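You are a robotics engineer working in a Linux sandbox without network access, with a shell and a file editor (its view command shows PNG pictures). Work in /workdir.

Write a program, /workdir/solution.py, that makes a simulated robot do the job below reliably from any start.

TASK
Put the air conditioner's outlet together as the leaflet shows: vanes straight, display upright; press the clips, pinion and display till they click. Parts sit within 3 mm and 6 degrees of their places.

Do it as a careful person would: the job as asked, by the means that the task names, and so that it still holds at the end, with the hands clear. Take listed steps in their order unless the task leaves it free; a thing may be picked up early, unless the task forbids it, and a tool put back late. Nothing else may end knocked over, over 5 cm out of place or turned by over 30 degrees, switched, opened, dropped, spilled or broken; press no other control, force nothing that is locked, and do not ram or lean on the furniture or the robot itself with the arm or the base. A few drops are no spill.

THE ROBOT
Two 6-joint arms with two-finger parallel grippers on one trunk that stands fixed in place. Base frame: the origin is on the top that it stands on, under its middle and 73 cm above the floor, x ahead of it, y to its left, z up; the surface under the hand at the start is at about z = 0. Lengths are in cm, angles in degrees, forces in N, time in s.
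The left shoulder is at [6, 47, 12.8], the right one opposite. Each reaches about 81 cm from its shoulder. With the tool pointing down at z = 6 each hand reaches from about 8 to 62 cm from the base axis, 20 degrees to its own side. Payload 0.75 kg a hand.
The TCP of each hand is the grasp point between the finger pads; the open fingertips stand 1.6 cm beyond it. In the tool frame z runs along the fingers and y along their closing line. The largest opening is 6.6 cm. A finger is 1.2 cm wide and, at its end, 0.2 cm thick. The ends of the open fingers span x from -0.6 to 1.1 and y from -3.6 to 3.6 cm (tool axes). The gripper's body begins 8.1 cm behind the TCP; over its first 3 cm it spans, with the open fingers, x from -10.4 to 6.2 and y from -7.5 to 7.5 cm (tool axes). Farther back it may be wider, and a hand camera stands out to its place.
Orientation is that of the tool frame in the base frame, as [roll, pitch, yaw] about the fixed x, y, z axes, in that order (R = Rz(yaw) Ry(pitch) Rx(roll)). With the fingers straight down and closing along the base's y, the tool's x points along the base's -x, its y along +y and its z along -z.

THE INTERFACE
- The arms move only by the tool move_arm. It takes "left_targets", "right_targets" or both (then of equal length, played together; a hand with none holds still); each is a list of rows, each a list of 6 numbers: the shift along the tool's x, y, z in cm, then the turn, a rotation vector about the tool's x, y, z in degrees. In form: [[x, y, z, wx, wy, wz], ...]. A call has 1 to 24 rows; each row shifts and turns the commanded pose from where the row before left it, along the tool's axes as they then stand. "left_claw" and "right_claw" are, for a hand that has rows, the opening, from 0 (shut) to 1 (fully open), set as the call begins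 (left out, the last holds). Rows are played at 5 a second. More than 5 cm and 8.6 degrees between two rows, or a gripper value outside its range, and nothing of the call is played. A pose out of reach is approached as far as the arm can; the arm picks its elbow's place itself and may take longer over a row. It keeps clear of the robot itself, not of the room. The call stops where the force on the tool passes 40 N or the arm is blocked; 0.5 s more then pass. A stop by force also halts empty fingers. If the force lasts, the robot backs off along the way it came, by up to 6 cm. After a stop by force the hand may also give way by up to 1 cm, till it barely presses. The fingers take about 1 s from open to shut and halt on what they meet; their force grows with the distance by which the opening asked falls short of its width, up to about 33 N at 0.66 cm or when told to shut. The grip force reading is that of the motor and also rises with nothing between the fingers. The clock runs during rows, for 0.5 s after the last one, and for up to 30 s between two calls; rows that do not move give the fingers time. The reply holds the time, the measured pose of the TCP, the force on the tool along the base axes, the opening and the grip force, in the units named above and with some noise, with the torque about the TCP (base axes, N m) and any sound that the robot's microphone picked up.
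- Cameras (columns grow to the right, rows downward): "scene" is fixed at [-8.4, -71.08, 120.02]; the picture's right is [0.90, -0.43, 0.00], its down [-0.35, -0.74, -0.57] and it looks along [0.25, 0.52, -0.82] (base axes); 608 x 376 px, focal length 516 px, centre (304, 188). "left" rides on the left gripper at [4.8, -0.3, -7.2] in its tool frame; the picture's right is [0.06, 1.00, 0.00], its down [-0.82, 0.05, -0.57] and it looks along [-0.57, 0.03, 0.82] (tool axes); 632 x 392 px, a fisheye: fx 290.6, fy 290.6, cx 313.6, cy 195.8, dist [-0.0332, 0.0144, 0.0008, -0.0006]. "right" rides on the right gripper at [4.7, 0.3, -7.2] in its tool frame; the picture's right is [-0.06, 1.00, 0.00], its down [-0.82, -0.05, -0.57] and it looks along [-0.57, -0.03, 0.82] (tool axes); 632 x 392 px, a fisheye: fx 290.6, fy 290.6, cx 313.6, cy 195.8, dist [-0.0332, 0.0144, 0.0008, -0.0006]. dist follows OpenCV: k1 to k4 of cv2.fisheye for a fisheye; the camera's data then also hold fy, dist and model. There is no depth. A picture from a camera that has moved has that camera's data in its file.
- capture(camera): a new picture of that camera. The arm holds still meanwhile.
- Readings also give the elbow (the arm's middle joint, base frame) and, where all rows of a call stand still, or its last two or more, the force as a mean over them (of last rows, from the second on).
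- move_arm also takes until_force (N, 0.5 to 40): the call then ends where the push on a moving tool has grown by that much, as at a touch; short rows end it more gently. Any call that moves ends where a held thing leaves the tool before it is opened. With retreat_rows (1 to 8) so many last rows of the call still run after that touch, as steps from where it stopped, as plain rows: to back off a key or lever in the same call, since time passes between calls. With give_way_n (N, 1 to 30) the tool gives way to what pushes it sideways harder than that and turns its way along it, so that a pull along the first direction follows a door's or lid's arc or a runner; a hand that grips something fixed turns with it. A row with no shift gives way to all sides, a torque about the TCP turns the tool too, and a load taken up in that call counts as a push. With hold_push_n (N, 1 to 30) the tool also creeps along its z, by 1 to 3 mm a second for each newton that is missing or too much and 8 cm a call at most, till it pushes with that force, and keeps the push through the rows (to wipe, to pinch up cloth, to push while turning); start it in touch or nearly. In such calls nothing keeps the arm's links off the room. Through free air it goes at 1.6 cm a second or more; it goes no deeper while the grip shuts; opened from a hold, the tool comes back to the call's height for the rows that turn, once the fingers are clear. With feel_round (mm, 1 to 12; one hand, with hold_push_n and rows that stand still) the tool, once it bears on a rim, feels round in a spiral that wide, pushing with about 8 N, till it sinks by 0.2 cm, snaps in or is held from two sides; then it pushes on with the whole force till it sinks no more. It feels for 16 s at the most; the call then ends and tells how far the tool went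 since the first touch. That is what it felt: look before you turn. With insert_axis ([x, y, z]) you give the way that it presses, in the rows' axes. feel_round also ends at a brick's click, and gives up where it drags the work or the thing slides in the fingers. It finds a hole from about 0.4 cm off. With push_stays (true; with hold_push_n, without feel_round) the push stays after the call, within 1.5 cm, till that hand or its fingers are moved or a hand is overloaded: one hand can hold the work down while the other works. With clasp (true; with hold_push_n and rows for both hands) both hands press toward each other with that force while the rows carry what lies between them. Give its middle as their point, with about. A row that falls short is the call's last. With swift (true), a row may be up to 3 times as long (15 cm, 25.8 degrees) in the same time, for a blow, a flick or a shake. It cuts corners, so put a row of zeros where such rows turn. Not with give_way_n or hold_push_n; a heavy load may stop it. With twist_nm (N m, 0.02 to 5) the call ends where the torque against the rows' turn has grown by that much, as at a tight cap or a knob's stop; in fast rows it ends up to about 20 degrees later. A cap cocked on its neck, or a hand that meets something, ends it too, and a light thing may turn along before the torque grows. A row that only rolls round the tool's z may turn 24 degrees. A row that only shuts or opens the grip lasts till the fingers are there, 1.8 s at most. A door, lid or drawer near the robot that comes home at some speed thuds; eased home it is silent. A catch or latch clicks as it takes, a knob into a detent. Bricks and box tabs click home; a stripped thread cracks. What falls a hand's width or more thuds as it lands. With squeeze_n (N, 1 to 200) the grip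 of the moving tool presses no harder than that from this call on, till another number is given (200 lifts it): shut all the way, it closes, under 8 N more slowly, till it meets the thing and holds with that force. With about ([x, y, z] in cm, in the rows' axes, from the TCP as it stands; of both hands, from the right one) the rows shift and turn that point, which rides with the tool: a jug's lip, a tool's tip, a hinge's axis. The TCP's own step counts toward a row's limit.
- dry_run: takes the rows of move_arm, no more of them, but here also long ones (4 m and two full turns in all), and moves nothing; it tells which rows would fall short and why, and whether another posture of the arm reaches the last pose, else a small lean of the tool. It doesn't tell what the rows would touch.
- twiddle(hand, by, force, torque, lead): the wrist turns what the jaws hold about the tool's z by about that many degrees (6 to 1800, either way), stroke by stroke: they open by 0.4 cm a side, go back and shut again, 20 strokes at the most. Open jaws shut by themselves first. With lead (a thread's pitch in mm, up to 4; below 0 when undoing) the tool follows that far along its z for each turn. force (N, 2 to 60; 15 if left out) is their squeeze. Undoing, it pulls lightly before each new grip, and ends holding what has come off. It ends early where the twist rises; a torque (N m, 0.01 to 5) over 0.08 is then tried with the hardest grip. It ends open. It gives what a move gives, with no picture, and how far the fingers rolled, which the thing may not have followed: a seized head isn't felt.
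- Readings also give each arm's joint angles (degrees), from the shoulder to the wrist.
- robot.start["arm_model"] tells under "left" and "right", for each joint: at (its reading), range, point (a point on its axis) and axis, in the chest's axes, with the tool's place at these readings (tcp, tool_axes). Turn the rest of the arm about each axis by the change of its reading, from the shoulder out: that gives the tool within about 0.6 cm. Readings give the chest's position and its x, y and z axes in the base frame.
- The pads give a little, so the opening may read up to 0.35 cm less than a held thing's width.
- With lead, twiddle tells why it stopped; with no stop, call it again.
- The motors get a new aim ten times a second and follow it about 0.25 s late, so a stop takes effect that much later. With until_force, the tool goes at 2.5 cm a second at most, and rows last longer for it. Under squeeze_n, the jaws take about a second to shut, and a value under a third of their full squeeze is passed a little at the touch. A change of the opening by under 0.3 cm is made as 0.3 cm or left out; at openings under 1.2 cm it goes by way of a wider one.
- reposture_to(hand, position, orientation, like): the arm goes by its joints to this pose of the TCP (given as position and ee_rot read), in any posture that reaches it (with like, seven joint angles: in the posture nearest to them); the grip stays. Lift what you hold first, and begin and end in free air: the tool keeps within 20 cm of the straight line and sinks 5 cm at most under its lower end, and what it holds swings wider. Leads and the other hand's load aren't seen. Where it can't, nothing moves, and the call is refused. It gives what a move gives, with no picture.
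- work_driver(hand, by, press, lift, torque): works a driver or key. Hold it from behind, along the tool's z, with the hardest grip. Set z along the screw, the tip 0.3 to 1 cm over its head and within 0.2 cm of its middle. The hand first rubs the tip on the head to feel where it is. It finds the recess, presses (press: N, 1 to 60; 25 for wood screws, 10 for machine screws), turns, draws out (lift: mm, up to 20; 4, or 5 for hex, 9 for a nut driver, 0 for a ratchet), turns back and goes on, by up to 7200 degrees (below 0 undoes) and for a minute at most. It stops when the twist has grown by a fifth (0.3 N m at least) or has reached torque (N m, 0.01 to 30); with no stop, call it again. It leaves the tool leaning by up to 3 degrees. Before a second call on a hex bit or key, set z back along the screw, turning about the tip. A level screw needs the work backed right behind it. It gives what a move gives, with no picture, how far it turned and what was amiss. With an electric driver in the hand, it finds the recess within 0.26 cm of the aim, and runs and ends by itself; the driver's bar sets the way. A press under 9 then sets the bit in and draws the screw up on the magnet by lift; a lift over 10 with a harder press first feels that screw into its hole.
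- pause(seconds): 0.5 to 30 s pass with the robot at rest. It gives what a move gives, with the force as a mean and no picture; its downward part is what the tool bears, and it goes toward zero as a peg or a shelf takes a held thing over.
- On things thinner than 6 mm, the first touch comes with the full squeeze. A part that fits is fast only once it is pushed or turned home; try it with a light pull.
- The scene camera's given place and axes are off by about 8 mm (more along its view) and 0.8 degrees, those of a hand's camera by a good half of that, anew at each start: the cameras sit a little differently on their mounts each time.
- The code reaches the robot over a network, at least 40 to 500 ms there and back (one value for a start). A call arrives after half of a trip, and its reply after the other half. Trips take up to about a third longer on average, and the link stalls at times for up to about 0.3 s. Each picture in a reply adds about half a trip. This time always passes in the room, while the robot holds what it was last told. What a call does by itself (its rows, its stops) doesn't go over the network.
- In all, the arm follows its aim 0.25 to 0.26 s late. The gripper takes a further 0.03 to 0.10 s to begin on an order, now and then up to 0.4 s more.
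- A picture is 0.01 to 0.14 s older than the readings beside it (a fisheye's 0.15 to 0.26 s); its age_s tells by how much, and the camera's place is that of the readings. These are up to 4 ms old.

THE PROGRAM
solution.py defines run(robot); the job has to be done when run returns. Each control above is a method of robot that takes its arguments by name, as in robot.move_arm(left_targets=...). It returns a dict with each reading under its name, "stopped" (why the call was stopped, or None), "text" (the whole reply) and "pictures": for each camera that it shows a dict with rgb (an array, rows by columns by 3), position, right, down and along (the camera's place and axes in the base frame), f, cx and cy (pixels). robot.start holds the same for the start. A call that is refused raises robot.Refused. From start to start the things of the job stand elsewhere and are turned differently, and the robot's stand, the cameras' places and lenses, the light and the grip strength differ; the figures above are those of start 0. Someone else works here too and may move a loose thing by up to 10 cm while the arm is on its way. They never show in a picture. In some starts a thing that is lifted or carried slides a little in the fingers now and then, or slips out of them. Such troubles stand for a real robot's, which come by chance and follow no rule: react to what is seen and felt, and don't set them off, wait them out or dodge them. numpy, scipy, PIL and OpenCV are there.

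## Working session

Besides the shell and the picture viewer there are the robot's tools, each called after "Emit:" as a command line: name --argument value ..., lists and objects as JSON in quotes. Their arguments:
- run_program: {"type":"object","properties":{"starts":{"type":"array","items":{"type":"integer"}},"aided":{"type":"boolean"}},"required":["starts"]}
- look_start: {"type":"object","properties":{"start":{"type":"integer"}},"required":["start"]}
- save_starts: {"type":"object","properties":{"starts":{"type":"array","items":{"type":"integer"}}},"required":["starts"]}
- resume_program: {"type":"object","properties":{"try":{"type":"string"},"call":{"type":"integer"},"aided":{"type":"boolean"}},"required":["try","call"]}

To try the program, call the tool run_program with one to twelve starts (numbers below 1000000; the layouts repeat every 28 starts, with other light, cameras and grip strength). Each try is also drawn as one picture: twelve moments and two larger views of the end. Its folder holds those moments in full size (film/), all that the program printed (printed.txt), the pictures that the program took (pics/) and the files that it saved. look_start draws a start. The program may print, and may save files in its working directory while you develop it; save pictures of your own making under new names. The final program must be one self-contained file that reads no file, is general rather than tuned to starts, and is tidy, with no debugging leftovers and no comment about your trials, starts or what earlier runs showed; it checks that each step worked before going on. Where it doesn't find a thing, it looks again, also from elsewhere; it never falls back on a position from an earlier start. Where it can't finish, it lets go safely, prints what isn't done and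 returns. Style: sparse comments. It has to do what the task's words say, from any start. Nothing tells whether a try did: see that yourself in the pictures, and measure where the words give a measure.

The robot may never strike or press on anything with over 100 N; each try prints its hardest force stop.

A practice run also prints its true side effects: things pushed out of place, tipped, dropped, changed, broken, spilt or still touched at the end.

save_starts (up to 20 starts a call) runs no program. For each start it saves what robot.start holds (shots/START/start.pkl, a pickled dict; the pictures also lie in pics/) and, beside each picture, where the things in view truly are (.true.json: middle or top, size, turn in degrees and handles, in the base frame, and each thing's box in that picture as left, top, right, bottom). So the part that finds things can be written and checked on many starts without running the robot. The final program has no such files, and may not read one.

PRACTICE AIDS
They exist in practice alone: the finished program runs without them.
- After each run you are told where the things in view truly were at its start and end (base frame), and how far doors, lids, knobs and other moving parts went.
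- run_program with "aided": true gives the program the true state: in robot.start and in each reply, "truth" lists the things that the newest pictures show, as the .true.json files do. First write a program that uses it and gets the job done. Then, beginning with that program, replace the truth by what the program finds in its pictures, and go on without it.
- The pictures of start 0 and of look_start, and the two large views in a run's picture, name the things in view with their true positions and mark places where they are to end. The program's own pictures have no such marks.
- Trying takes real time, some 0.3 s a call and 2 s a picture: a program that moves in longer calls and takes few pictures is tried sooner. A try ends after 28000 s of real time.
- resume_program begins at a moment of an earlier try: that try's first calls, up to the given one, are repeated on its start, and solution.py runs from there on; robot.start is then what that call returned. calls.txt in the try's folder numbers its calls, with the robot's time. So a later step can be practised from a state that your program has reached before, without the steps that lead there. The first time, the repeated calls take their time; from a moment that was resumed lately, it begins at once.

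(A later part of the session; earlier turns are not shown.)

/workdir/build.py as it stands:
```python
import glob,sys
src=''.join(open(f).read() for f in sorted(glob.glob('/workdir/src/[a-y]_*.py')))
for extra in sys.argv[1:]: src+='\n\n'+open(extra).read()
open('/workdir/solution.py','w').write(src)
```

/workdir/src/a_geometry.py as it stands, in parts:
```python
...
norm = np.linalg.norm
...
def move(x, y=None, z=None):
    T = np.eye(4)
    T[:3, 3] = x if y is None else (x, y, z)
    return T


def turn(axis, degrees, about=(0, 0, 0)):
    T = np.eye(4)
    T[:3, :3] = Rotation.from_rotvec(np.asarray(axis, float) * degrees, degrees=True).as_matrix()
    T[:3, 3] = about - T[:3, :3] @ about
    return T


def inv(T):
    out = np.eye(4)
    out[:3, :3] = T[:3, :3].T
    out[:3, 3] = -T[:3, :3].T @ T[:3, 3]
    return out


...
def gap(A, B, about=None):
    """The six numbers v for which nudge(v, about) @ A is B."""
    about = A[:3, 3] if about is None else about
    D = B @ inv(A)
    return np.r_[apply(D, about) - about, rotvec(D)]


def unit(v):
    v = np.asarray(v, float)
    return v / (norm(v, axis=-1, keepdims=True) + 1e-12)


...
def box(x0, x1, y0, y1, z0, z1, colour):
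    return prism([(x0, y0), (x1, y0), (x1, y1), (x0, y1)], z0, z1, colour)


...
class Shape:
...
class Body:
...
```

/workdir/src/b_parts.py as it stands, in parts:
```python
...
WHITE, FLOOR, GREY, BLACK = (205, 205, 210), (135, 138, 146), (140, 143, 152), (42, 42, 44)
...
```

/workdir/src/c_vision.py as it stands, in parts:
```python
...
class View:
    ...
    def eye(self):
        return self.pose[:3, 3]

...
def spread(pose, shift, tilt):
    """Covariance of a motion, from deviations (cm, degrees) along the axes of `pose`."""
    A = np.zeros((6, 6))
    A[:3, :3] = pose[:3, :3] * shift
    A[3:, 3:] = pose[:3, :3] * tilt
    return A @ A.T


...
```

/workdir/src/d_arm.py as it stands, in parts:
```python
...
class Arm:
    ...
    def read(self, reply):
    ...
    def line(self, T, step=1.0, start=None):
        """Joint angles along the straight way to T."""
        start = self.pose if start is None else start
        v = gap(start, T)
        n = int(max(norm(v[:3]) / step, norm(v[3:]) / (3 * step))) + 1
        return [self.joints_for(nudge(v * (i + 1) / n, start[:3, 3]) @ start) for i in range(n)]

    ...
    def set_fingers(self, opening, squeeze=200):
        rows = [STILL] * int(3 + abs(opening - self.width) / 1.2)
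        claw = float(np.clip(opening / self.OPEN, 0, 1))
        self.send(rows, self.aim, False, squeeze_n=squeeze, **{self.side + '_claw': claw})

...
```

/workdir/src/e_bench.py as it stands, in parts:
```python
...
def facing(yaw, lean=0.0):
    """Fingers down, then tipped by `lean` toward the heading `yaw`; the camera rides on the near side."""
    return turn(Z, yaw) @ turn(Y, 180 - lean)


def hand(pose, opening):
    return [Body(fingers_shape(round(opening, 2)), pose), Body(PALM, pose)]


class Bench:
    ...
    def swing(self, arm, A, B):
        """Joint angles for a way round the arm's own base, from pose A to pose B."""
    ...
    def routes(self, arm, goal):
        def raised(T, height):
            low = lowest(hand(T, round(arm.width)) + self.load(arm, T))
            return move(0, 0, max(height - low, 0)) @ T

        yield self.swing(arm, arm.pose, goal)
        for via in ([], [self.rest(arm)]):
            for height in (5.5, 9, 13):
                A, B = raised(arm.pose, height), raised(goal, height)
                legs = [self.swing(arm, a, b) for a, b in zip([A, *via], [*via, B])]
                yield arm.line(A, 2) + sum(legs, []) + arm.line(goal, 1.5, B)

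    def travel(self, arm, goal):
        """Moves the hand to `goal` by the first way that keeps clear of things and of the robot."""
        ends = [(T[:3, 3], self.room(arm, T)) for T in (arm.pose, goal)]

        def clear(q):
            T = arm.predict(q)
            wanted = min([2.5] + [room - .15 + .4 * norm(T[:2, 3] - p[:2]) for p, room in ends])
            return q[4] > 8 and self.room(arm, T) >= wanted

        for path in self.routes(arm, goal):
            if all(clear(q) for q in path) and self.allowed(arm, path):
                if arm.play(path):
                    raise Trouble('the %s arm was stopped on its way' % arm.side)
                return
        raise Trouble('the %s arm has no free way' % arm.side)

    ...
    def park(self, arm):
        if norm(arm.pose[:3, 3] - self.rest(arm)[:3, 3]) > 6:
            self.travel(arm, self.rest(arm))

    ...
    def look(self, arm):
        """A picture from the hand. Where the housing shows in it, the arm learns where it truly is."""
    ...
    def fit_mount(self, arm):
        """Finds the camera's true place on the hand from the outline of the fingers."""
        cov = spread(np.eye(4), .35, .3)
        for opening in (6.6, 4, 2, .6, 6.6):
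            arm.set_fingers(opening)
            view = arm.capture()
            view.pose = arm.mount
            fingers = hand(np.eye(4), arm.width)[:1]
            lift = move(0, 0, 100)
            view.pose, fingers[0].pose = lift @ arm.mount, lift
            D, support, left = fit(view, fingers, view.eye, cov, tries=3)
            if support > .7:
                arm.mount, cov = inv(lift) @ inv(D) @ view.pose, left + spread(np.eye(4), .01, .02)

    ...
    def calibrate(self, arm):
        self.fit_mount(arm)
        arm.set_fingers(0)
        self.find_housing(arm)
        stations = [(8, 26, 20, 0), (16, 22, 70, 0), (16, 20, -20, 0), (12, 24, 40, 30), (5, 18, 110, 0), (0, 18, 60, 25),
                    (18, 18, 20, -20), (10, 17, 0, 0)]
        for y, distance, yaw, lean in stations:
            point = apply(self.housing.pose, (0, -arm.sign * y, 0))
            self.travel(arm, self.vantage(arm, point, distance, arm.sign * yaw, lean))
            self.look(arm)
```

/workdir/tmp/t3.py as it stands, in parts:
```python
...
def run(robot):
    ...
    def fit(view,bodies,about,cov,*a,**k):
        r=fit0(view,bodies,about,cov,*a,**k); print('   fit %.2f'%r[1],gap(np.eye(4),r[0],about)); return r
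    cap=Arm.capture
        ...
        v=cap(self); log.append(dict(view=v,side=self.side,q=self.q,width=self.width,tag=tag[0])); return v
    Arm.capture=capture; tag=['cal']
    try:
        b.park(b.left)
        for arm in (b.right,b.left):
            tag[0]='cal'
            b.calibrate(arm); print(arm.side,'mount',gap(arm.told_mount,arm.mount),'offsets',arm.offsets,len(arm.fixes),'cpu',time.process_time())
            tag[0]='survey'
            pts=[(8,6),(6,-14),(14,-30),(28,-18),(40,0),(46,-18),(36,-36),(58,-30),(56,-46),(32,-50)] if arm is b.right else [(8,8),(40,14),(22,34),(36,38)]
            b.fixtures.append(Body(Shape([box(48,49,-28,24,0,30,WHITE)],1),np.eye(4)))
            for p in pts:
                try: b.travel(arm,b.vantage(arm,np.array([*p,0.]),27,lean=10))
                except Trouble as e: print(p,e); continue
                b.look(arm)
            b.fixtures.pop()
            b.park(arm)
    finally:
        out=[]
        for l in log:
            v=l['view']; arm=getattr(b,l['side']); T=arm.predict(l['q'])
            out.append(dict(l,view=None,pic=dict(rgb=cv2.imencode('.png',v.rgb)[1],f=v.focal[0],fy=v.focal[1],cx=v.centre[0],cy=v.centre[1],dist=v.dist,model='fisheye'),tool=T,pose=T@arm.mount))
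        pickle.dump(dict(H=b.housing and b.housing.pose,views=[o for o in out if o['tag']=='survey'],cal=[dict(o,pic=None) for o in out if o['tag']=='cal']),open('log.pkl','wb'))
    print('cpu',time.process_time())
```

View /workdir/tmp/m.png

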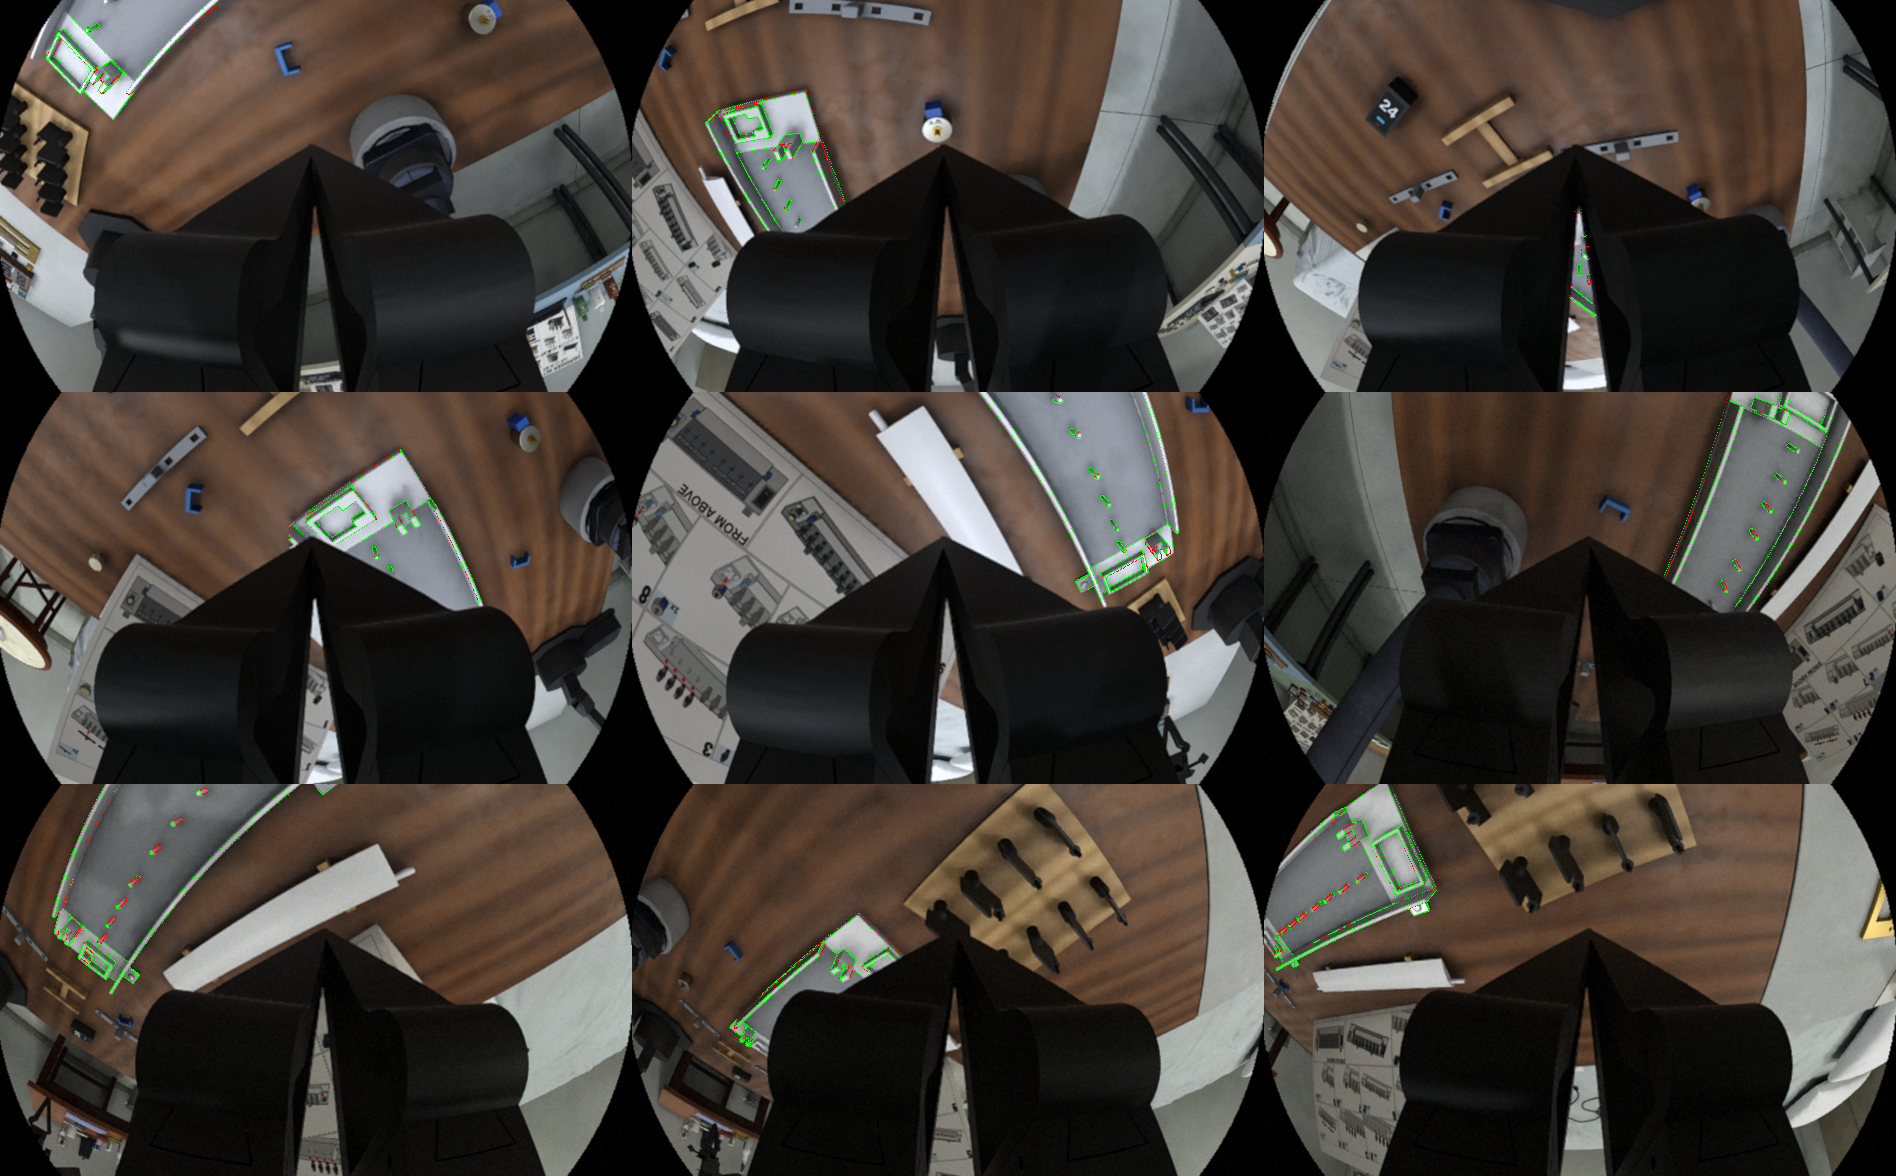

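View /workdir/tmp/m2.png

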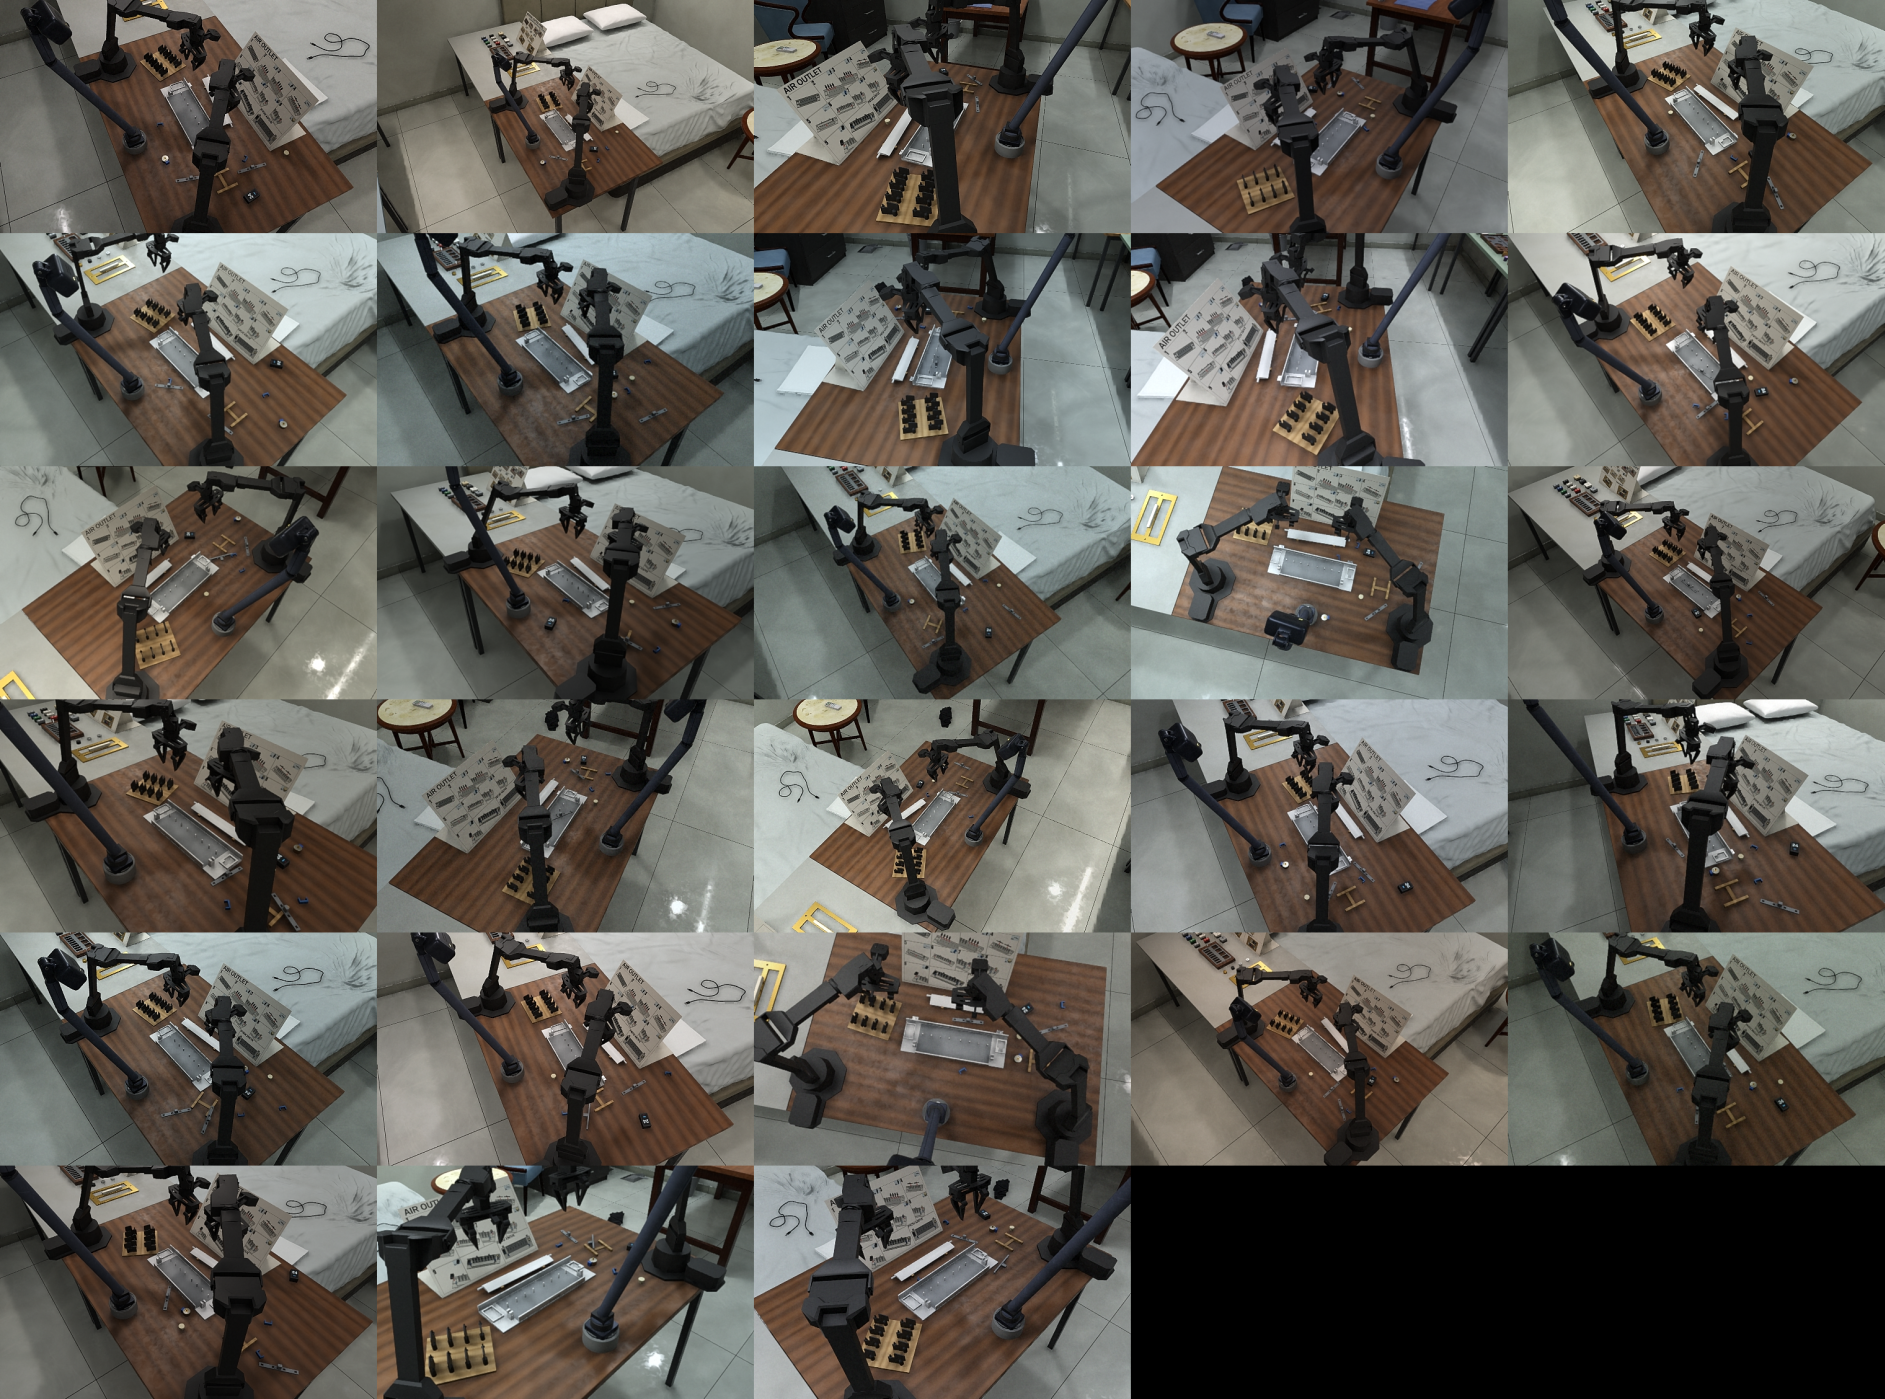

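```bash
cd /workdir && python3 - <<'E'
s=open('src/e_bench.py').read()
old=s[s.index("        yield self.swing(arm, arm.pose, goal)"):s.index("    def travel(")]
new='''        def drawn_in(T, reach):
            out = (T[:3, 3] - arm.shoulder) * (1, 1, 0)
            return move(unit(out) * min(reach - norm(out), 0)) @ T

        yield self.swing(arm, arm.pose, goal)
        for reach in (99, 42, 30):
            for height in (5.5, 9.5, 13):
                A, B = raised(arm.pose, height), raised(goal, height)
                stops = [A, drawn_in(A, reach), drawn_in(B, reach), B]
                legs = [self.swing(arm, a, b) for a, b in zip(stops, stops[1:]) if norm(a - b) > .01]
                yield arm.line(A, 2) + sum(legs, []) + arm.line(goal, 1.5, B)

'''
s=s.replace(old,new)
s=s.replace("        arm.set_fingers(0)\n        self.find_housing","        self.find_housing")
s=s.replace('''            view.pose = arm.mount
            fingers = hand(np.eye(4), arm.width)[:1]
            lift = move(0, 0, 100)
            view.pose, fingers[0].pose = lift @ arm.mount, lift
            D, support, left = fit(view, fingers, view.eye, cov, tries=3)
            if support > .7:
                arm.mount, cov = inv(lift) @ inv(D) @ view.pose, left + spread(np.eye(4), .01, .02)''','''            D, support, left = fit(view, hand(arm.pose, arm.width)[:1], view.eye, cov, tries=3)
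            if support > .7:
                arm.mount, cov = inv(arm.pose) @ inv(D) @ view.pose, left + spread(np.eye(4), .01, .02)''')
open('src/e_bench.py','w').write(s)
s=open('tmp/t3.py').read()
s=s.replace("r=fit0(view,bodies,about,cov,*a,**k); print('   fit %.2f'%r[1],gap(np.eye(4),r[0],about)); return r","r=fit0(view,bodies,about,cov,*a,**k); print('%.2f/%.1f'%(r[1],10*norm(gap(np.eye(4),r[0],about)[:3])),end=' '); return r")
s=s.replace("[(8,6),(6,-14),(14,-30),(28,-18),(40,0),(46,-18),(36,-36),(58,-30),(56,-46),(32,-50)] if arm is b.right else [(8,8),(40,14),(22,34),(36,38)]","[(8,2),(6,-14),(12,-28),(24,-14),(34,-2),(42,-18),(28,-32),(50,-32),(50,-48),(28,-48)] if arm is b.right else [(10,12),(34,10),(22,34),(34,36)]")
s=s.replace("Body(Shape([box(48,49,-28,24,0,30,WHITE)],1),np.eye(4))","Body(Shape([box(0,1,-34,30,0,32,WHITE)],1),move(46,0,0)@turn(Y,18))")
s=s.replace("b.fixtures.pop()\n            b.park(arm)","tag[0]='leaflet'; b.travel(arm,move(22,-arm.sign*8,16)@facing(arm.sign*10,35)); b.look(arm); b.park(arm); b.fixtures.pop()")
s=s.replace("if o['tag']=='survey'","if o['tag']!='cal'")
open('tmp/t3.py','w').write(s)
E
python3 build.py tmp/t3.py
```

```text
(no output)
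```

Emit:
run_program --starts '[1,7,9,10,13,16,21,27]'

```text
start 1: the program ran to its end; ended at 145 s after 128 calls; force stops 0; side effects: none; picture: runs/016_start1/film.png
truly, at the start (base frame, cm): air vane middle [25.8, 39.6, 3.5], turned -99.0 degrees; air vane middle [25.2, 35.4, 3.5], turned -99.0 degrees; air vane middle [24.5, 31.3, 3.5], turned -99.0 degrees; air vane middle [23.9, 27.1, 3.5], turned -99.0 degrees; air vane middle [34.5, 38.2, 3.5], turned -99.0 degrees; air vane middle [33.9, 34.1, 3.5], turned -99.0 degrees; air vane middle [33.2, 29.9, 3.5], turned -99.0 degrees; air vane middle [32.6, 25.8, 3.5], turned -99.0 degrees; link bar middle [8.7, -19.8, 1.2], turned 136.0 degrees; link bar middle [21.1, -26.0, 1.9], turned 55.0 degrees; louvre flap middle [33.9, -2.4, 1.6], turned -87.0 degrees; swing motor middle [-1.8, -19.0, 1.5], turned 76.0 degrees; bearing clip middle [40.9, -28.4, 0.6], turned 175.0 degrees; bearing clip middle [29.7, -34.2, 0.6], turned -49.0 degrees; drive pinion middle [55.1, -19.6, 0.9], turned 117.0 degrees; display module middle [32.4, -25.2, 1.1], turned -128.0 degrees
truly, at the end (base frame, cm): air vane middle [25.8, 39.6, 3.5], turned -99.0 degrees; air vane middle [25.2, 35.4, 3.5], turned -99.0 degrees; air vane middle [24.5, 31.3, 3.5], turned -99.0 degrees; air vane middle [23.9, 27.1, 3.5], turned -99.0 degrees; air vane middle [34.5, 38.2, 3.5], turned -99.0 degrees; air vane middle [33.9, 34.1, 3.5], turned -99.0 degrees; air vane middle [33.2, 29.9, 3.5], turned -99.0 degrees; air vane middle [32.6, 25.8, 3.5], turned -99.0 degrees; link bar middle [8.7, -19.8, 1.2], turned 136.0 degrees; link bar middle [21.1, -26.0, 1.9], turned 55.0 degrees; louvre flap middle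 [33.9, -2.4, 1.6], turned -87.0 degrees; swing motor middle [-1.8, -19.0, 1.5], turned 76.0 degrees; bearing clip middle [40.9, -28.4, 0.6], turned 175.0 degrees; bearing clip middle [29.7, -34.2, 0.6], turned -49.0 degrees; display module middle [32.4, -25.2, 1.1], turned -128.0 degrees; vane peg board middle [29.0, 32.7, 1.0], turned -99.0 degrees
1.00/7.2 1.00/0.2 0.98/0.1 0.99/0.0 1.00/0.1 0.89/2.5 0.86/0.4 0.87/1.6 0.84/1.2 0.86/0.9 0.89/1.0 0.85/0.7 0.78/0.7 0.77/0.3 right mount [0.71 0.02 0.01 0.26 0.15 0.02] offsets [-0.08  0.02  0.23  1.31 -1.57  0.04] 9 cpu 5.991943456
0.91/0.7 0.84/0.2 0.83/0.5 0.88/0.8 0.84/0.6 0.86/0.5 0.91/0.3 0.94/0.7 0.89/0.5 0.98/9.9 0.99/0.2 1.00/0.1 1.00/0.0 0.97/0.1 0.88/7.1 0.88/0.8 0.82/0.7 0.83/1.0 0.85/2.1 0.81/1.1 0.84/0.9 0.81/0.2 0.76/0.5 left mount [ 0.34 -0.04 -0.93 -0.3   0.05 -0.34] offsets [ 0.17  0.18  0.2  -0.55 -0.49 -0.17] 9 cpu 12.669723611
0.84/0.4 0.75/0.4 0.84/0.5 0.78/0.3 0.89/0.2 cpu 14.313561006

start 7: the program ran to its end; ended at 148 s after 128 calls; force stops 0; side effects: none; picture: runs/016_start7/film.png
truly, at the start (base frame, cm): air vane middle [19.6, 38.2, 3.5], turned -70.0 degrees; air vane middle [21.0, 34.3, 3.5], turned -70.0 degrees; air vane middle [22.4, 30.3, 3.5], turned -70.0 degrees; air vane middle [23.9, 26.4, 3.5], turned -70.0 degrees; air vane middle [27.8, 41.2, 3.5], turned -70.0 degrees; air vane middle [29.3, 37.3, 3.5], turned -70.0 degrees; air vane middle [30.7, 33.3, 3.5], turned -70.0 degrees; air vane middle [32.1, 29.4, 3.5], turned -70.0 degrees; link bar middle [51.4, -29.1, 1.2], turned -166.0 degrees; link bar middle [26.5, 5.3, 2.0], turned -84.0 degrees; louvre flap middle [40.4, 3.5, 1.6], turned -89.0 degrees; swing motor middle [57.3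, -37.5, 1.5], turned 149.0 degrees; bearing clip middle [18.6, -45.9, 0.6], turned 72.0 degrees; bearing clip middle [39.7, -22.7, 0.6], turned 79.0 degrees; drive pinion middle [10.0, -34.2, 0.9], turned 65.0 degrees; display module middle [40.3, -37.9, 1.1], turned 9.0 degrees
truly, at the end (base frame, cm): air vane middle [19.6, 38.2, 3.5], turned -70.0 degrees; air vane middle [21.0, 34.3, 3.5], turned -70.0 degrees; air vane middle [22.4, 30.3, 3.5], turned -70.0 degrees; air vane middle [23.9, 26.4, 3.5], turned -70.0 degrees; air vane middle [27.8, 41.2, 3.5], turned -70.0 degrees; air vane middle [29.3, 37.3, 3.5], turned -70.0 degrees; air vane middle [30.7, 33.3, 3.5], turned -70.0 degrees; air vane middle [32.1, 29.4, 3.5], turned -70.0 degrees; link bar middle [51.4, -29.1, 1.2], turned -166.0 degrees; link bar middle [26.5, 5.3, 2.0], turned -84.0 degrees; louvre flap middle [40.4, 3.5, 1.6], turned -89.0 degrees; swing motor middle [57.3, -37.5, 1.5], turned 149.0 degrees; bearing clip middle [18.6, -45.9, 0.6], turned 72.0 degrees; bearing clip middle [39.7, -22.7, 0.6], turned 79.0 degrees; drive pinion middle [10.0, -34.2, 0.9], turned 65.0 degrees; display module middle [40.3, -37.9, 1.1], turned 9.0 degrees
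0.97/3.7 0.97/0.2 0.98/0.1 0.98/0.0 0.98/0.1 0.76/9.3 0.84/4.1 0.86/1.9 0.80/2.5 0.87/3.4 0.86/0.5 0.86/0.3 0.81/0.3 0.76/0.6 right mount [ 0.33 -0.07 -0.13  0.19  0.18  0.25] offsets [1.98 0.22 0.12 1.41 0.17 2.31] 9 cpu 5.79340433
0.85/0.6 0.86/0.4 0.78/0.2 0.81/0.1 0.88/0.2 0.85/0.3 0.81/0.3 0.95/0.4 0.88/0.5 0.89/0.2 0.99/8.5 1.00/0.2 1.00/0.2 1.00/0.1 1.00/0.0 0.85/10.5 0.84/2.1 0.80/1.7 0.82/1.2 0.82/0.4 0.83/0.9 0.83/0.7 0.74/0.5 0.80/0.3 left mount [ 0.72 -0.14  0.37  0.2   0.6   0.1 ] offsets [-3.21 -0.06  0.41  2.53 -0.75  1.72] 9 cpu 12.575926805
0.82/0.5 0.74/0.2 0.88/0.5 0.84/0.4 0.85/0.2 cpu 14.07423679

start 9: the program ran to its end; ended at 141 s after 125 calls; force stops 0; side effects: none; picture: runs/016_start9/film.png
truly, at the start (base frame, cm): air vane middle [19.2, 39.5, 3.5], turned -89.0 degrees; air vane middle [19.3, 35.3, 3.5], turned -89.0 degrees; air vane middle [19.4, 31.1, 3.5], turned -89.0 degrees; air vane middle [19.5, 26.9, 3.5], turned -89.0 degrees; air vane middle [28.0, 39.7, 3.5], turned -89.0 degrees; air vane middle [28.1, 35.5, 3.5], turned -89.0 degrees; air vane middle [28.2, 31.3, 3.5], turned -89.0 degrees; air vane middle [28.3, 27.1, 3.5], turned -89.0 degrees; link bar middle [15.4, -20.7, 1.6], turned -179.0 degrees; link bar middle [24.9, -4.9, 2.0], turned -76.0 degrees; louvre flap middle [42.1, -0.4, 1.6], turned -92.0 degrees; swing motor middle [54.3, -34.5, 1.5], turned -136.0 degrees; bearing clip middle [12.4, -16.5, 0.6], turned 39.0 degrees; bearing clip middle [19.5, -28.0, 0.6], turned -41.0 degrees; drive pinion middle [40.1, -21.3, 0.9], turned 117.0 degrees; display module middle [39.2, -29.2, 1.1], turned -118.0 degrees
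truly, at the end (base frame, cm): air vane middle [19.2, 39.5, 3.5], turned -89.0 degrees; air vane middle [19.3, 35.3, 3.5], turned -89.0 degrees; air vane middle [19.4, 31.1, 3.5], turned -89.0 degrees; air vane middle [19.5, 26.9, 3.5], turned -89.0 degrees; air vane middle [28.0, 39.7, 3.5], turned -89.0 degrees; air vane middle [28.1, 35.5, 3.5], turned -89.0 degrees; air vane middle [28.2, 31.3, 3.5], turned -89.0 degrees; air vane middle [28.3, 27.1, 3.5], turned -89.0 degrees; link bar middle [15.4, -20.7, 1.6], turned -179.0 degrees; link bar middle [24.9, -4.9, 2.0], turned -76.0 degrees; louvre flap middle [42.1, -0.4, 1.6], turned -92.0 degrees; swing motor middle [54.3, -34.5, 1.5], turned -136.0 degrees; bearing clip middle [12.4, -16.5, 0.6], turned 39.0 degrees; bearing clip middle [19.5, -28.0, 0.6], turned -41.0 degrees; drive pinion middle [40.1, -21.3, 0.9], turned 117.0 degrees; display module middle [39.2, -29.2, 1.1], turned -118.0 degrees
0.98/2.2 0.97/0.0 0.99/0.0 0.99/0.1 0.99/0.0 0.81/11.3 0.82/6.7 0.88/2.6 0.83/1.3 0.88/4.8 0.88/0.9 0.85/0.7 0.81/0.9 0.73/0.2 right mount [-0.04  0.18 -0.11  0.03 -0.13 -0.09] offsets [ 1.53  0.03  0.1   3.46 -1.97  2.1 ] 9 cpu 5.623989778
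(8, 2) the right arm has no free way
0.84/0.7 0.82/0.2 0.82/0.6 0.92/0.2 0.88/0.6 0.88/0.3 0.91/0.2 0.87/0.4 0.91/0.6 1.00/7.1 0.99/0.1 0.99/0.1 1.00/0.1 1.00/0.0 0.84/3.1 0.86/1.6 0.79/1.8 0.80/0.8 0.77/0.7 0.81/0.8 0.82/1.0 0.79/0.5 0.75/0.5 left mount [ 0.13 -0.31 -0.64 -0.16  0.09  0.05] offsets [-2.53  0.09  0.3  -0.06  1.3   1.36] 9 cpu 12.765065611
0.80/0.1 0.76/0.6 0.90/0.4 0.77/0.5 0.84/0.5 cpu 14.226435426

start 10: the program ran to its end; ended at 152 s after 122 calls; force stops 0; side effects: none; picture: runs/016_start10/film.png
truly, at the start (base frame, cm): air vane middle [14.5, 33.7, 3.5], turned -117.0 degrees; air vane middle [12.6, 29.9, 3.5], turned -117.0 degrees; air vane middle [10.7, 26.2, 3.5], turned -117.0 degrees; air vane middle [8.9, 22.4, 3.5], turned -117.0 degrees; air vane middle [22.4, 29.7, 3.5], turned -117.0 degrees; air vane middle [20.5, 26.0, 3.5], turned -117.0 degrees; air vane middle [18.6, 22.2, 3.5], turned -117.0 degrees; air vane middle [16.7, 18.5, 3.5], turned -117.0 degrees; link bar middle [24.0, -27.9, 0.6], turned 61.0 degrees; link bar middle [19.7, -43.1, 1.2], turned 134.0 degrees; louvre flap middle [40.5, 6.6, 1.6], turned -89.0 degrees; swing motor middle [34.5, -54.1, 1.5], turned 138.0 degrees; bearing clip middle [20.7, -33.6, 0.6], turned -32.0 degrees; bearing clip middle [12.0, -29.1, 0.6], turned 158.0 degrees; drive pinion middle [15.5, -6.8, 0.9], turned -11.0 degrees; display module middle [45.3, -27.7, 1.1], turned -49.0 degrees
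truly, at the end (base frame, cm): air vane middle [14.5, 33.7, 3.5], turned -117.0 degrees; air vane middle [12.6, 29.9, 3.5], turned -117.0 degrees; air vane middle [10.7, 26.2, 3.5], turned -117.0 degrees; air vane middle [8.9, 22.4, 3.5], turned -117.0 degrees; air vane middle [22.4, 29.7, 3.5], turned -117.0 degrees; air vane middle [20.5, 26.0, 3.5], turned -117.0 degrees; air vane middle [18.6, 22.2, 3.5], turned -117.0 degrees; air vane middle [16.7, 18.5, 3.5], turned -117.0 degrees; link bar middle [24.0, -27.9, 0.6], turned 61.0 degrees; link bar middle [19.7, -43.1, 1.2], turned 134.0 degrees; louvre flap middle [40.5, 6.6, 1.6], turned -89.0 degrees; swing motor middle [34.5, -54.1, 1.5], turned 138.0 degrees; bearing clip middle [20.7, -33.6, 0.6], turned -32.0 degrees; bearing clip middle [12.0, -29.1, 0.6], turned 158.0 degrees; drive pinion middle [15.5, -6.8, 0.9], turned -11.0 degrees; display module middle [45.3, -27.7, 1.1], turned -49.0 degrees
0.99/7.5 1.00/0.2 0.99/0.1 0.96/0.0 0.99/0.1 0.85/7.6 0.87/2.2 0.90/1.2 0.85/1.0 0.86/0.8 0.90/1.5 0.88/1.4 0.83/1.1 0.76/0.6 right mount [-0.51  0.    0.55  0.16  0.06  0.18] offsets [0.69 0.09 0.37 1.65 1.35 0.91] 9 cpu 5.676553747
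0.93/0.9 (6, -14) the right arm has no free way
(12, -28) the right arm has no free way
0.88/0.5 0.93/0.5 0.92/0.9 0.84/0.7 0.91/0.8 0.92/0.9 0.90/1.2 1.00/3.9 0.99/0.2 1.00/0.1 1.00/0.0 1.00/0.2 0.89/6.9 0.91/0.5 0.82/0.7 0.87/0.8 0.87/2.3 0.84/0.6 0.84/1.0 0.80/1.0 0.78/0.4 left mount [ 0.1   0.11 -0.36 -0.42 -0.08  0.26] offsets [-0.99  0.28 -0.01  1.34 -0.39  0.5 ] 9 cpu 12.401720846
0.84/0.6 0.82/1.0 0.93/0.9 0.82/1.1 0.87/1.2 cpu 13.926413594

start 13: the program ran to its end; ended at 169 s after 125 calls; force stops 0; side effects: none; picture: runs/016_start13/film.png
truly, at the start (base frame, cm): air vane middle [32.6, 41.6, 3.5], turned -90.0 degrees; air vane middle [32.6, 37.4, 3.5], turned -90.0 degrees; air vane middle [32.7, 33.2, 3.5], turned -90.0 degrees; air vane middle [32.7, 29.0, 3.5], turned -90.0 degrees; air vane middle [41.4, 41.6, 3.5], turned -90.0 degrees; air vane middle [41.4, 37.4, 3.5], turned -90.0 degrees; air vane middle [41.5, 33.2, 3.5], turned -90.0 degrees; air vane middle [41.5, 29.0, 3.5], turned -90.0 degrees; link bar middle [32.0, -45.6, 1.2], turned -20.0 degrees; link bar middle [9.2, -30.8, 1.2], turned -43.0 degrees; louvre flap middle [37.9, 4.2, 1.6], turned -86.0 degrees; swing motor middle [1.2, -8.6, 1.5], turned 14.0 degrees; bearing clip middle [38.8, -15.8, 0.6], turned -102.0 degrees; bearing clip middle [30.5, -8.1, 0.6], turned -79.0 degrees; drive pinion middle [14.4, -22.5, 0.9], turned -110.0 degrees; display module middle [36.4, -22.2, 1.1], turned -4.0 degrees
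truly, at the end (base frame, cm): air vane middle [32.6, 41.6, 3.5], turned -90.0 degrees; air vane middle [32.6, 37.4, 3.5], turned -90.0 degrees; air vane middle [32.7, 33.2, 3.5], turned -90.0 degrees; air vane middle [32.7, 29.0, 3.5], turned -90.0 degrees; air vane middle [41.4, 41.6, 3.5], turned -90.0 degrees; air vane middle [41.4, 37.4, 3.5], turned -90.0 degrees; air vane middle [41.5, 33.2, 3.5], turned -90.0 degrees; air vane middle [41.5, 29.0, 3.5], turned -90.0 degrees; link bar middle [32.0, -45.6, 1.2], turned -20.0 degrees; link bar middle [9.2, -30.8, 1.2], turned -43.0 degrees; louvre flap middle [37.9, 4.2, 1.6], turned -86.0 degrees; swing motor middle [1.2, -8.6, 1.5], turned 14.0 degrees; bearing clip middle [38.8, -15.8, 0.6], turned -102.0 degrees; bearing clip middle [30.5, -8.1, 0.6], turned -79.0 degrees; drive pinion middle [14.4, -22.5, 0.9], turned -110.0 degrees; display module middle [36.4, -22.2, 1.1], turned -4.0 degrees
0.98/3.8 0.99/0.1 0.99/0.1 0.97/0.1 0.98/0.1 0.82/6.0 0.87/0.6 0.88/1.9 0.84/0.5 0.88/2.0 0.90/0.7 0.88/0.4 0.80/0.6 0.78/0.3 right mount [ 0.07  0.35  0.09 -0.24  0.08  0.13] offsets [0.34 0.07 0.2  1.69 1.07 0.76] 9 cpu 5.711765361
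(8, 2) the right arm has no free way
0.83/0.3 0.82/0.3 0.87/0.1 0.92/0.4 0.88/0.2 0.87/0.3 0.86/0.3 0.91/0.5 0.95/5.0 0.99/0.2 1.00/0.1 1.00/0.0 0.96/0.0 0.90/6.5 0.90/0.9 0.86/0.8 0.86/0.2 0.85/0.6 0.83/0.8 0.84/0.8 0.83/0.4 0.80/0.5 left mount [-0.1  -0.15 -0.49  0.    0.05 -0.07] offsets [ 0.38  0.41  0.28 -3.85 -0.82  3.69] 9 cpu 12.666679681
0.84/0.3 0.80/0.3 0.90/0.5 0.77/0.8 0.90/0.2 cpu 14.142315093

start 16: the program ran to its end; ended at 186 s after 128 calls; force stops 0; side effects: none; picture: runs/016_start16/film.png
truly, at the start (base frame, cm): air vane middle [16.7, 36.5, 3.5], turned -89.0 degrees; air vane middle [16.8, 32.3, 3.5], turned -89.0 degrees; air vane middle [16.9, 28.1, 3.5], turned -89.0 degrees; air vane middle [17.0, 23.9, 3.5], turned -89.0 degrees; air vane middle [25.5, 36.6, 3.5], turned -89.0 degrees; air vane middle [25.6, 32.4, 3.5], turned -89.0 degrees; air vane middle [25.7, 28.2, 3.5], turned -89.0 degrees; air vane middle [25.8, 24.0, 3.5], turned -89.0 degrees; link bar middle [26.8, -5.3, 2.0], turned -124.0 degrees; link bar middle [32.5, -35.7, 2.3], turned -30.0 degrees; louvre flap middle [40.3, -10.6, 1.6], turned -91.0 degrees; swing motor middle [42.5, -43.0, 1.5], turned 149.0 degrees; bearing clip middle [18.4, -43.6, 0.6], turned 114.0 degrees; bearing clip middle [21.3, -28.5, 0.6], turned 52.0 degrees; drive pinion middle [15.9, -20.8, 0.9], turned -144.0 degrees; display module middle [34.4, -47.9, 1.1], turned -159.0 degrees
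truly, at the end (base frame, cm): air vane middle [16.7, 36.5, 3.5], turned -89.0 degrees; air vane middle [16.9, 28.1, 3.5], turned -89.0 degrees; air vane middle [17.0, 23.9, 3.5], turned -89.0 degrees; air vane middle [25.5, 36.6, 3.5], turned -89.0 degrees; air vane middle [25.6, 32.4, 3.5], turned -89.0 degrees; air vane middle [25.7, 28.2, 3.5], turned -89.0 degrees; air vane middle [25.8, 24.0, 3.5], turned -89.0 degrees; link bar middle [26.8, -5.3, 2.0], turned -124.0 degrees; link bar middle [32.5, -35.7, 2.3], turned -30.0 degrees; louvre flap middle [40.3, -10.6, 1.6], turned -91.0 degrees; swing motor middle [42.5, -43.0, 1.5], turned 149.0 degrees; bearing clip middle [18.4, -43.6, 0.6], turned 114.0 degrees; bearing clip middle [21.3, -28.5, 0.6], turned 52.0 degrees; drive pinion middle [15.9, -20.8, 0.9], turned -144.0 degrees; display module middle [34.4, -47.9, 1.1], turned -159.0 degrees; link bar rest middle [28.3, -38.6, 0.6], turned -84.0 degrees
0.98/5.0 0.99/0.1 0.99/0.1 0.99/0.1 0.99/0.2 0.92/9.0 0.85/0.8 0.86/0.8 0.84/0.8 0.88/0.9 0.90/1.0 0.84/0.7 0.82/0.7 0.78/0.4 right mount [ 0.39 -0.11 -0.25 -0.21 -0.09  0.11] offsets [ 1.28  0.28  0.11 -1.46 -1.57  0.95] 9 cpu 5.697984047
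0.85/0.1 0.87/0.3 0.83/0.5 0.86/0.3 0.91/0.2 0.86/0.2 0.90/0.2 0.92/0.2 0.90/0.7 0.97/9.5 1.00/0.1 1.00/0.1 1.00/0.1 1.00/0.1 0.91/3.7 0.89/1.4 0.85/1.3 0.85/1.4 0.82/0.8 0.83/0.9 0.88/0.6 0.82/0.7 0.73/0.3 left mount [ 0.34  0.42 -0.78  0.27  0.42 -0.46] offsets [ 0.61  0.38  0.22 -3.62 -2.37 -1.1 ] 9 cpu 12.35329801
0.85/0.7 0.78/0.4 0.93/0.6 0.84/0.8 0.88/0.5 cpu 13.937315217

start 21: the program ran to its end; ended at 173 s after 125 calls; force stops 0; side effects: none; picture: runs/016_start21/film.png
truly, at the start (base frame, cm): air vane middle [22.5, 39.4, 3.5], turned -89.0 degrees; air vane middle [22.6, 35.2, 3.5], turned -89.0 degrees; air vane middle [22.6, 31.0, 3.5], turned -89.0 degrees; air vane middle [22.7, 26.8, 3.5], turned -89.0 degrees; air vane middle [31.3, 39.5, 3.5], turned -89.0 degrees; air vane middle [31.4, 35.3, 3.5], turned -89.0 degrees; air vane middle [31.4, 31.1, 3.5], turned -89.0 degrees; air vane middle [31.5, 26.9, 3.5], turned -89.0 degrees; link bar middle [19.8, -32.0, 0.6], turned 57.0 degrees; link bar middle [44.3, -28.9, 1.2], turned 6.0 degrees; louvre flap middle [44.4, -1.5, 1.6], turned -83.0 degrees; swing motor middle [16.6, -18.3, 1.5], turned -158.0 degrees; bearing clip middle [12.7, -27.5, 0.6], turned -108.0 degrees; bearing clip middle [61.5, -29.5, 0.6], turned 55.0 degrees; drive pinion middle [15.3, -9.6, 0.9], turned 103.0 degrees; display module middle [39.4, -44.1, 1.1], turned 164.0 degrees
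truly, at the end (base frame, cm): air vane middle [22.5, 39.4, 3.5], turned -89.0 degrees; air vane middle [22.6, 35.2, 3.5], turned -89.0 degrees; air vane middle [22.6, 31.0, 3.5], turned -89.0 degrees; air vane middle [22.7, 26.8, 3.5], turned -89.0 degrees; air vane middle [31.3, 39.5, 3.5], turned -89.0 degrees; air vane middle [31.4, 35.3, 3.5], turned -89.0 degrees; air vane middle [31.4, 31.1, 3.5], turned -89.0 degrees; air vane middle [31.5, 26.9, 3.5], turned -89.0 degrees; link bar middle [19.8, -32.0, 0.6], turned 57.0 degrees; link bar middle [44.3, -28.9, 1.2], turned 6.0 degrees; louvre flap middle [44.4, -1.5, 1.6], turned -83.0 degrees; swing motor middle [16.6, -18.3, 1.5], turned -158.0 degrees; bearing clip middle [12.7, -27.5, 0.6], turned -108.0 degrees; bearing clip middle [61.5, -29.5, 0.6], turned 55.0 degrees; drive pinion middle [15.3, -9.6, 0.9], turned 103.0 degrees; display module middle [39.4, -44.1, 1.1], turned 164.0 degrees
0.96/4.4 0.97/0.1 1.00/0.1 0.99/0.0 0.97/0.0 0.85/9.2 0.85/7.2 0.88/2.5 0.85/1.9 0.89/3.6 0.90/0.5 0.86/0.6 0.82/0.8 0.72/0.5 right mount [-0.34 -0.08 -0.27  0.01 -0.18  0.07] offsets [ 1.7   0.27 -0.21  3.89  0.22  2.44] 9 cpu 5.337338212
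(8, 2) the right arm has no free way
0.84/1.3 0.83/0.5 0.82/0.4 0.89/0.3 0.86/0.4 0.87/0.3 0.95/0.3 0.92/0.4 0.92/0.6 0.99/2.4 1.00/0.3 1.00/0.1 1.00/0.0 1.00/0.1 0.91/7.3 0.90/1.4 0.83/1.5 0.83/0.6 0.82/1.7 0.84/0.8 0.84/0.7 0.80/1.0 0.77/0.5 left mount [ 0.15 -0.21 -0.07 -0.48 -0.41 -0.15] offsets [-2.33  0.27  0.29 -1.29 -1.27  4.26] 9 cpu 12.475464747
0.83/0.5 0.81/0.6 0.90/0.8 0.81/1.1 0.89/0.8 cpu 14.091224216

start 27: the program ran to its end; ended at 136 s after 122 calls; force stops 0; side effects: none; picture: runs/016_start27/film.png
truly, at the start (base frame, cm): air vane middle [14.5, 33.7, 3.5], turned -55.0 degrees; air vane middle [16.9, 30.3, 3.5], turned -55.0 degrees; air vane middle [19.3, 26.8, 3.5], turned -55.0 degrees; air vane middle [21.8, 23.4, 3.5], turned -55.0 degrees; air vane middle [21.7, 38.7, 3.5], turned -55.0 degrees; air vane middle [24.1, 35.3, 3.5], turned -55.0 degrees; air vane middle [26.5, 31.9, 3.5], turned -55.0 degrees; air vane middle [29.0, 28.4, 3.5], turned -55.0 degrees; link bar middle [40.6, -24.1, 1.2], turned 20.0 degrees; link bar middle [18.3, -22.4, 0.6], turned -80.0 degrees; louvre flap middle [41.4, -2.3, 1.6], turned -90.0 degrees; swing motor middle [35.7, -37.9, 1.5], turned -65.0 degrees; bearing clip middle [35.3, 5.7, 0.6], turned 117.0 degrees; bearing clip middle [54.5, -27.0, 0.6], turned -99.0 degrees; drive pinion middle [30.3, -44.3, 0.9], turned -155.0 degrees; display module middle [45.8, -43.8, 1.1], turned 77.0 degrees
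truly, at the end (base frame, cm): air vane middle [19.3, 26.8, 3.5], turned -55.0 degrees; air vane middle [21.8, 23.4, 3.5], turned -55.0 degrees; air vane middle [24.1, 35.3, 3.5], turned -55.0 degrees; air vane middle [26.5, 31.9, 3.5], turned -55.0 degrees; air vane middle [29.0, 28.4, 3.5], turned -55.0 degrees; link bar middle [40.6, -24.1, 1.2], turned 20.0 degrees; link bar middle [18.3, -22.4, 0.6], turned -80.0 degrees; louvre flap middle [41.4, -2.3, 1.6], turned -90.0 degrees; swing motor middle [35.7, -37.9, 1.5], turned -65.0 degrees; bearing clip middle [35.3, 5.7, 0.6], turned 117.0 degrees; bearing clip middle [54.5, -27.0, 0.6], turned -99.0 degrees; drive pinion middle [30.3, -44.3, 0.9], turned -155.0 degrees; display module middle [45.8, -43.8, 1.1], turned 77.0 degrees; link bar rest middle [25.5, -35.8, 0.6], turned -90.0 degrees; vane peg board middle [21.6, 30.9, 1.0], turned -55.0 degrees
0.98/5.6 0.94/0.1 0.94/0.1 0.97/0.1 0.99/0.0 0.81/16.7 0.82/6.7 0.84/2.4 0.79/1.7 0.86/2.3 0.85/1.0 0.84/0.8 0.75/1.0 0.71/0.7 right mount [-0.46  0.05  0.3  -0.15 -0.29 -0.08] offsets [ 0.57  0.21 -0.29  4.41 -2.9   1.22] 9 cpu 5.873363876
0.88/0.5 (6, -14) the right arm has no free way
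(12, -28) the right arm has no free way
0.82/0.3 0.81/0.4 0.81/0.5 0.84/0.3 0.97/0.8 0.87/0.6 0.90/1.3 1.00/4.0 1.00/0.1 1.00/0.1 1.00/0.1 1.00/0.1 0.89/14.3 0.88/2.2 0.81/2.4 0.83/1.4 0.82/1.6 0.83/1.9 0.84/1.1 0.76/0.6 0.75/0.5 left mount [-0.1   0.31  0.25  0.02 -0.02  0.12] offsets [-2.32  0.38  0.3   1.3  -3.8  -1.94] 9 cpu 12.499307382
0.82/0.8 0.79/0.2 0.88/0.5 0.79/0.3 0.87/0.7 cpu 14.077555406
```

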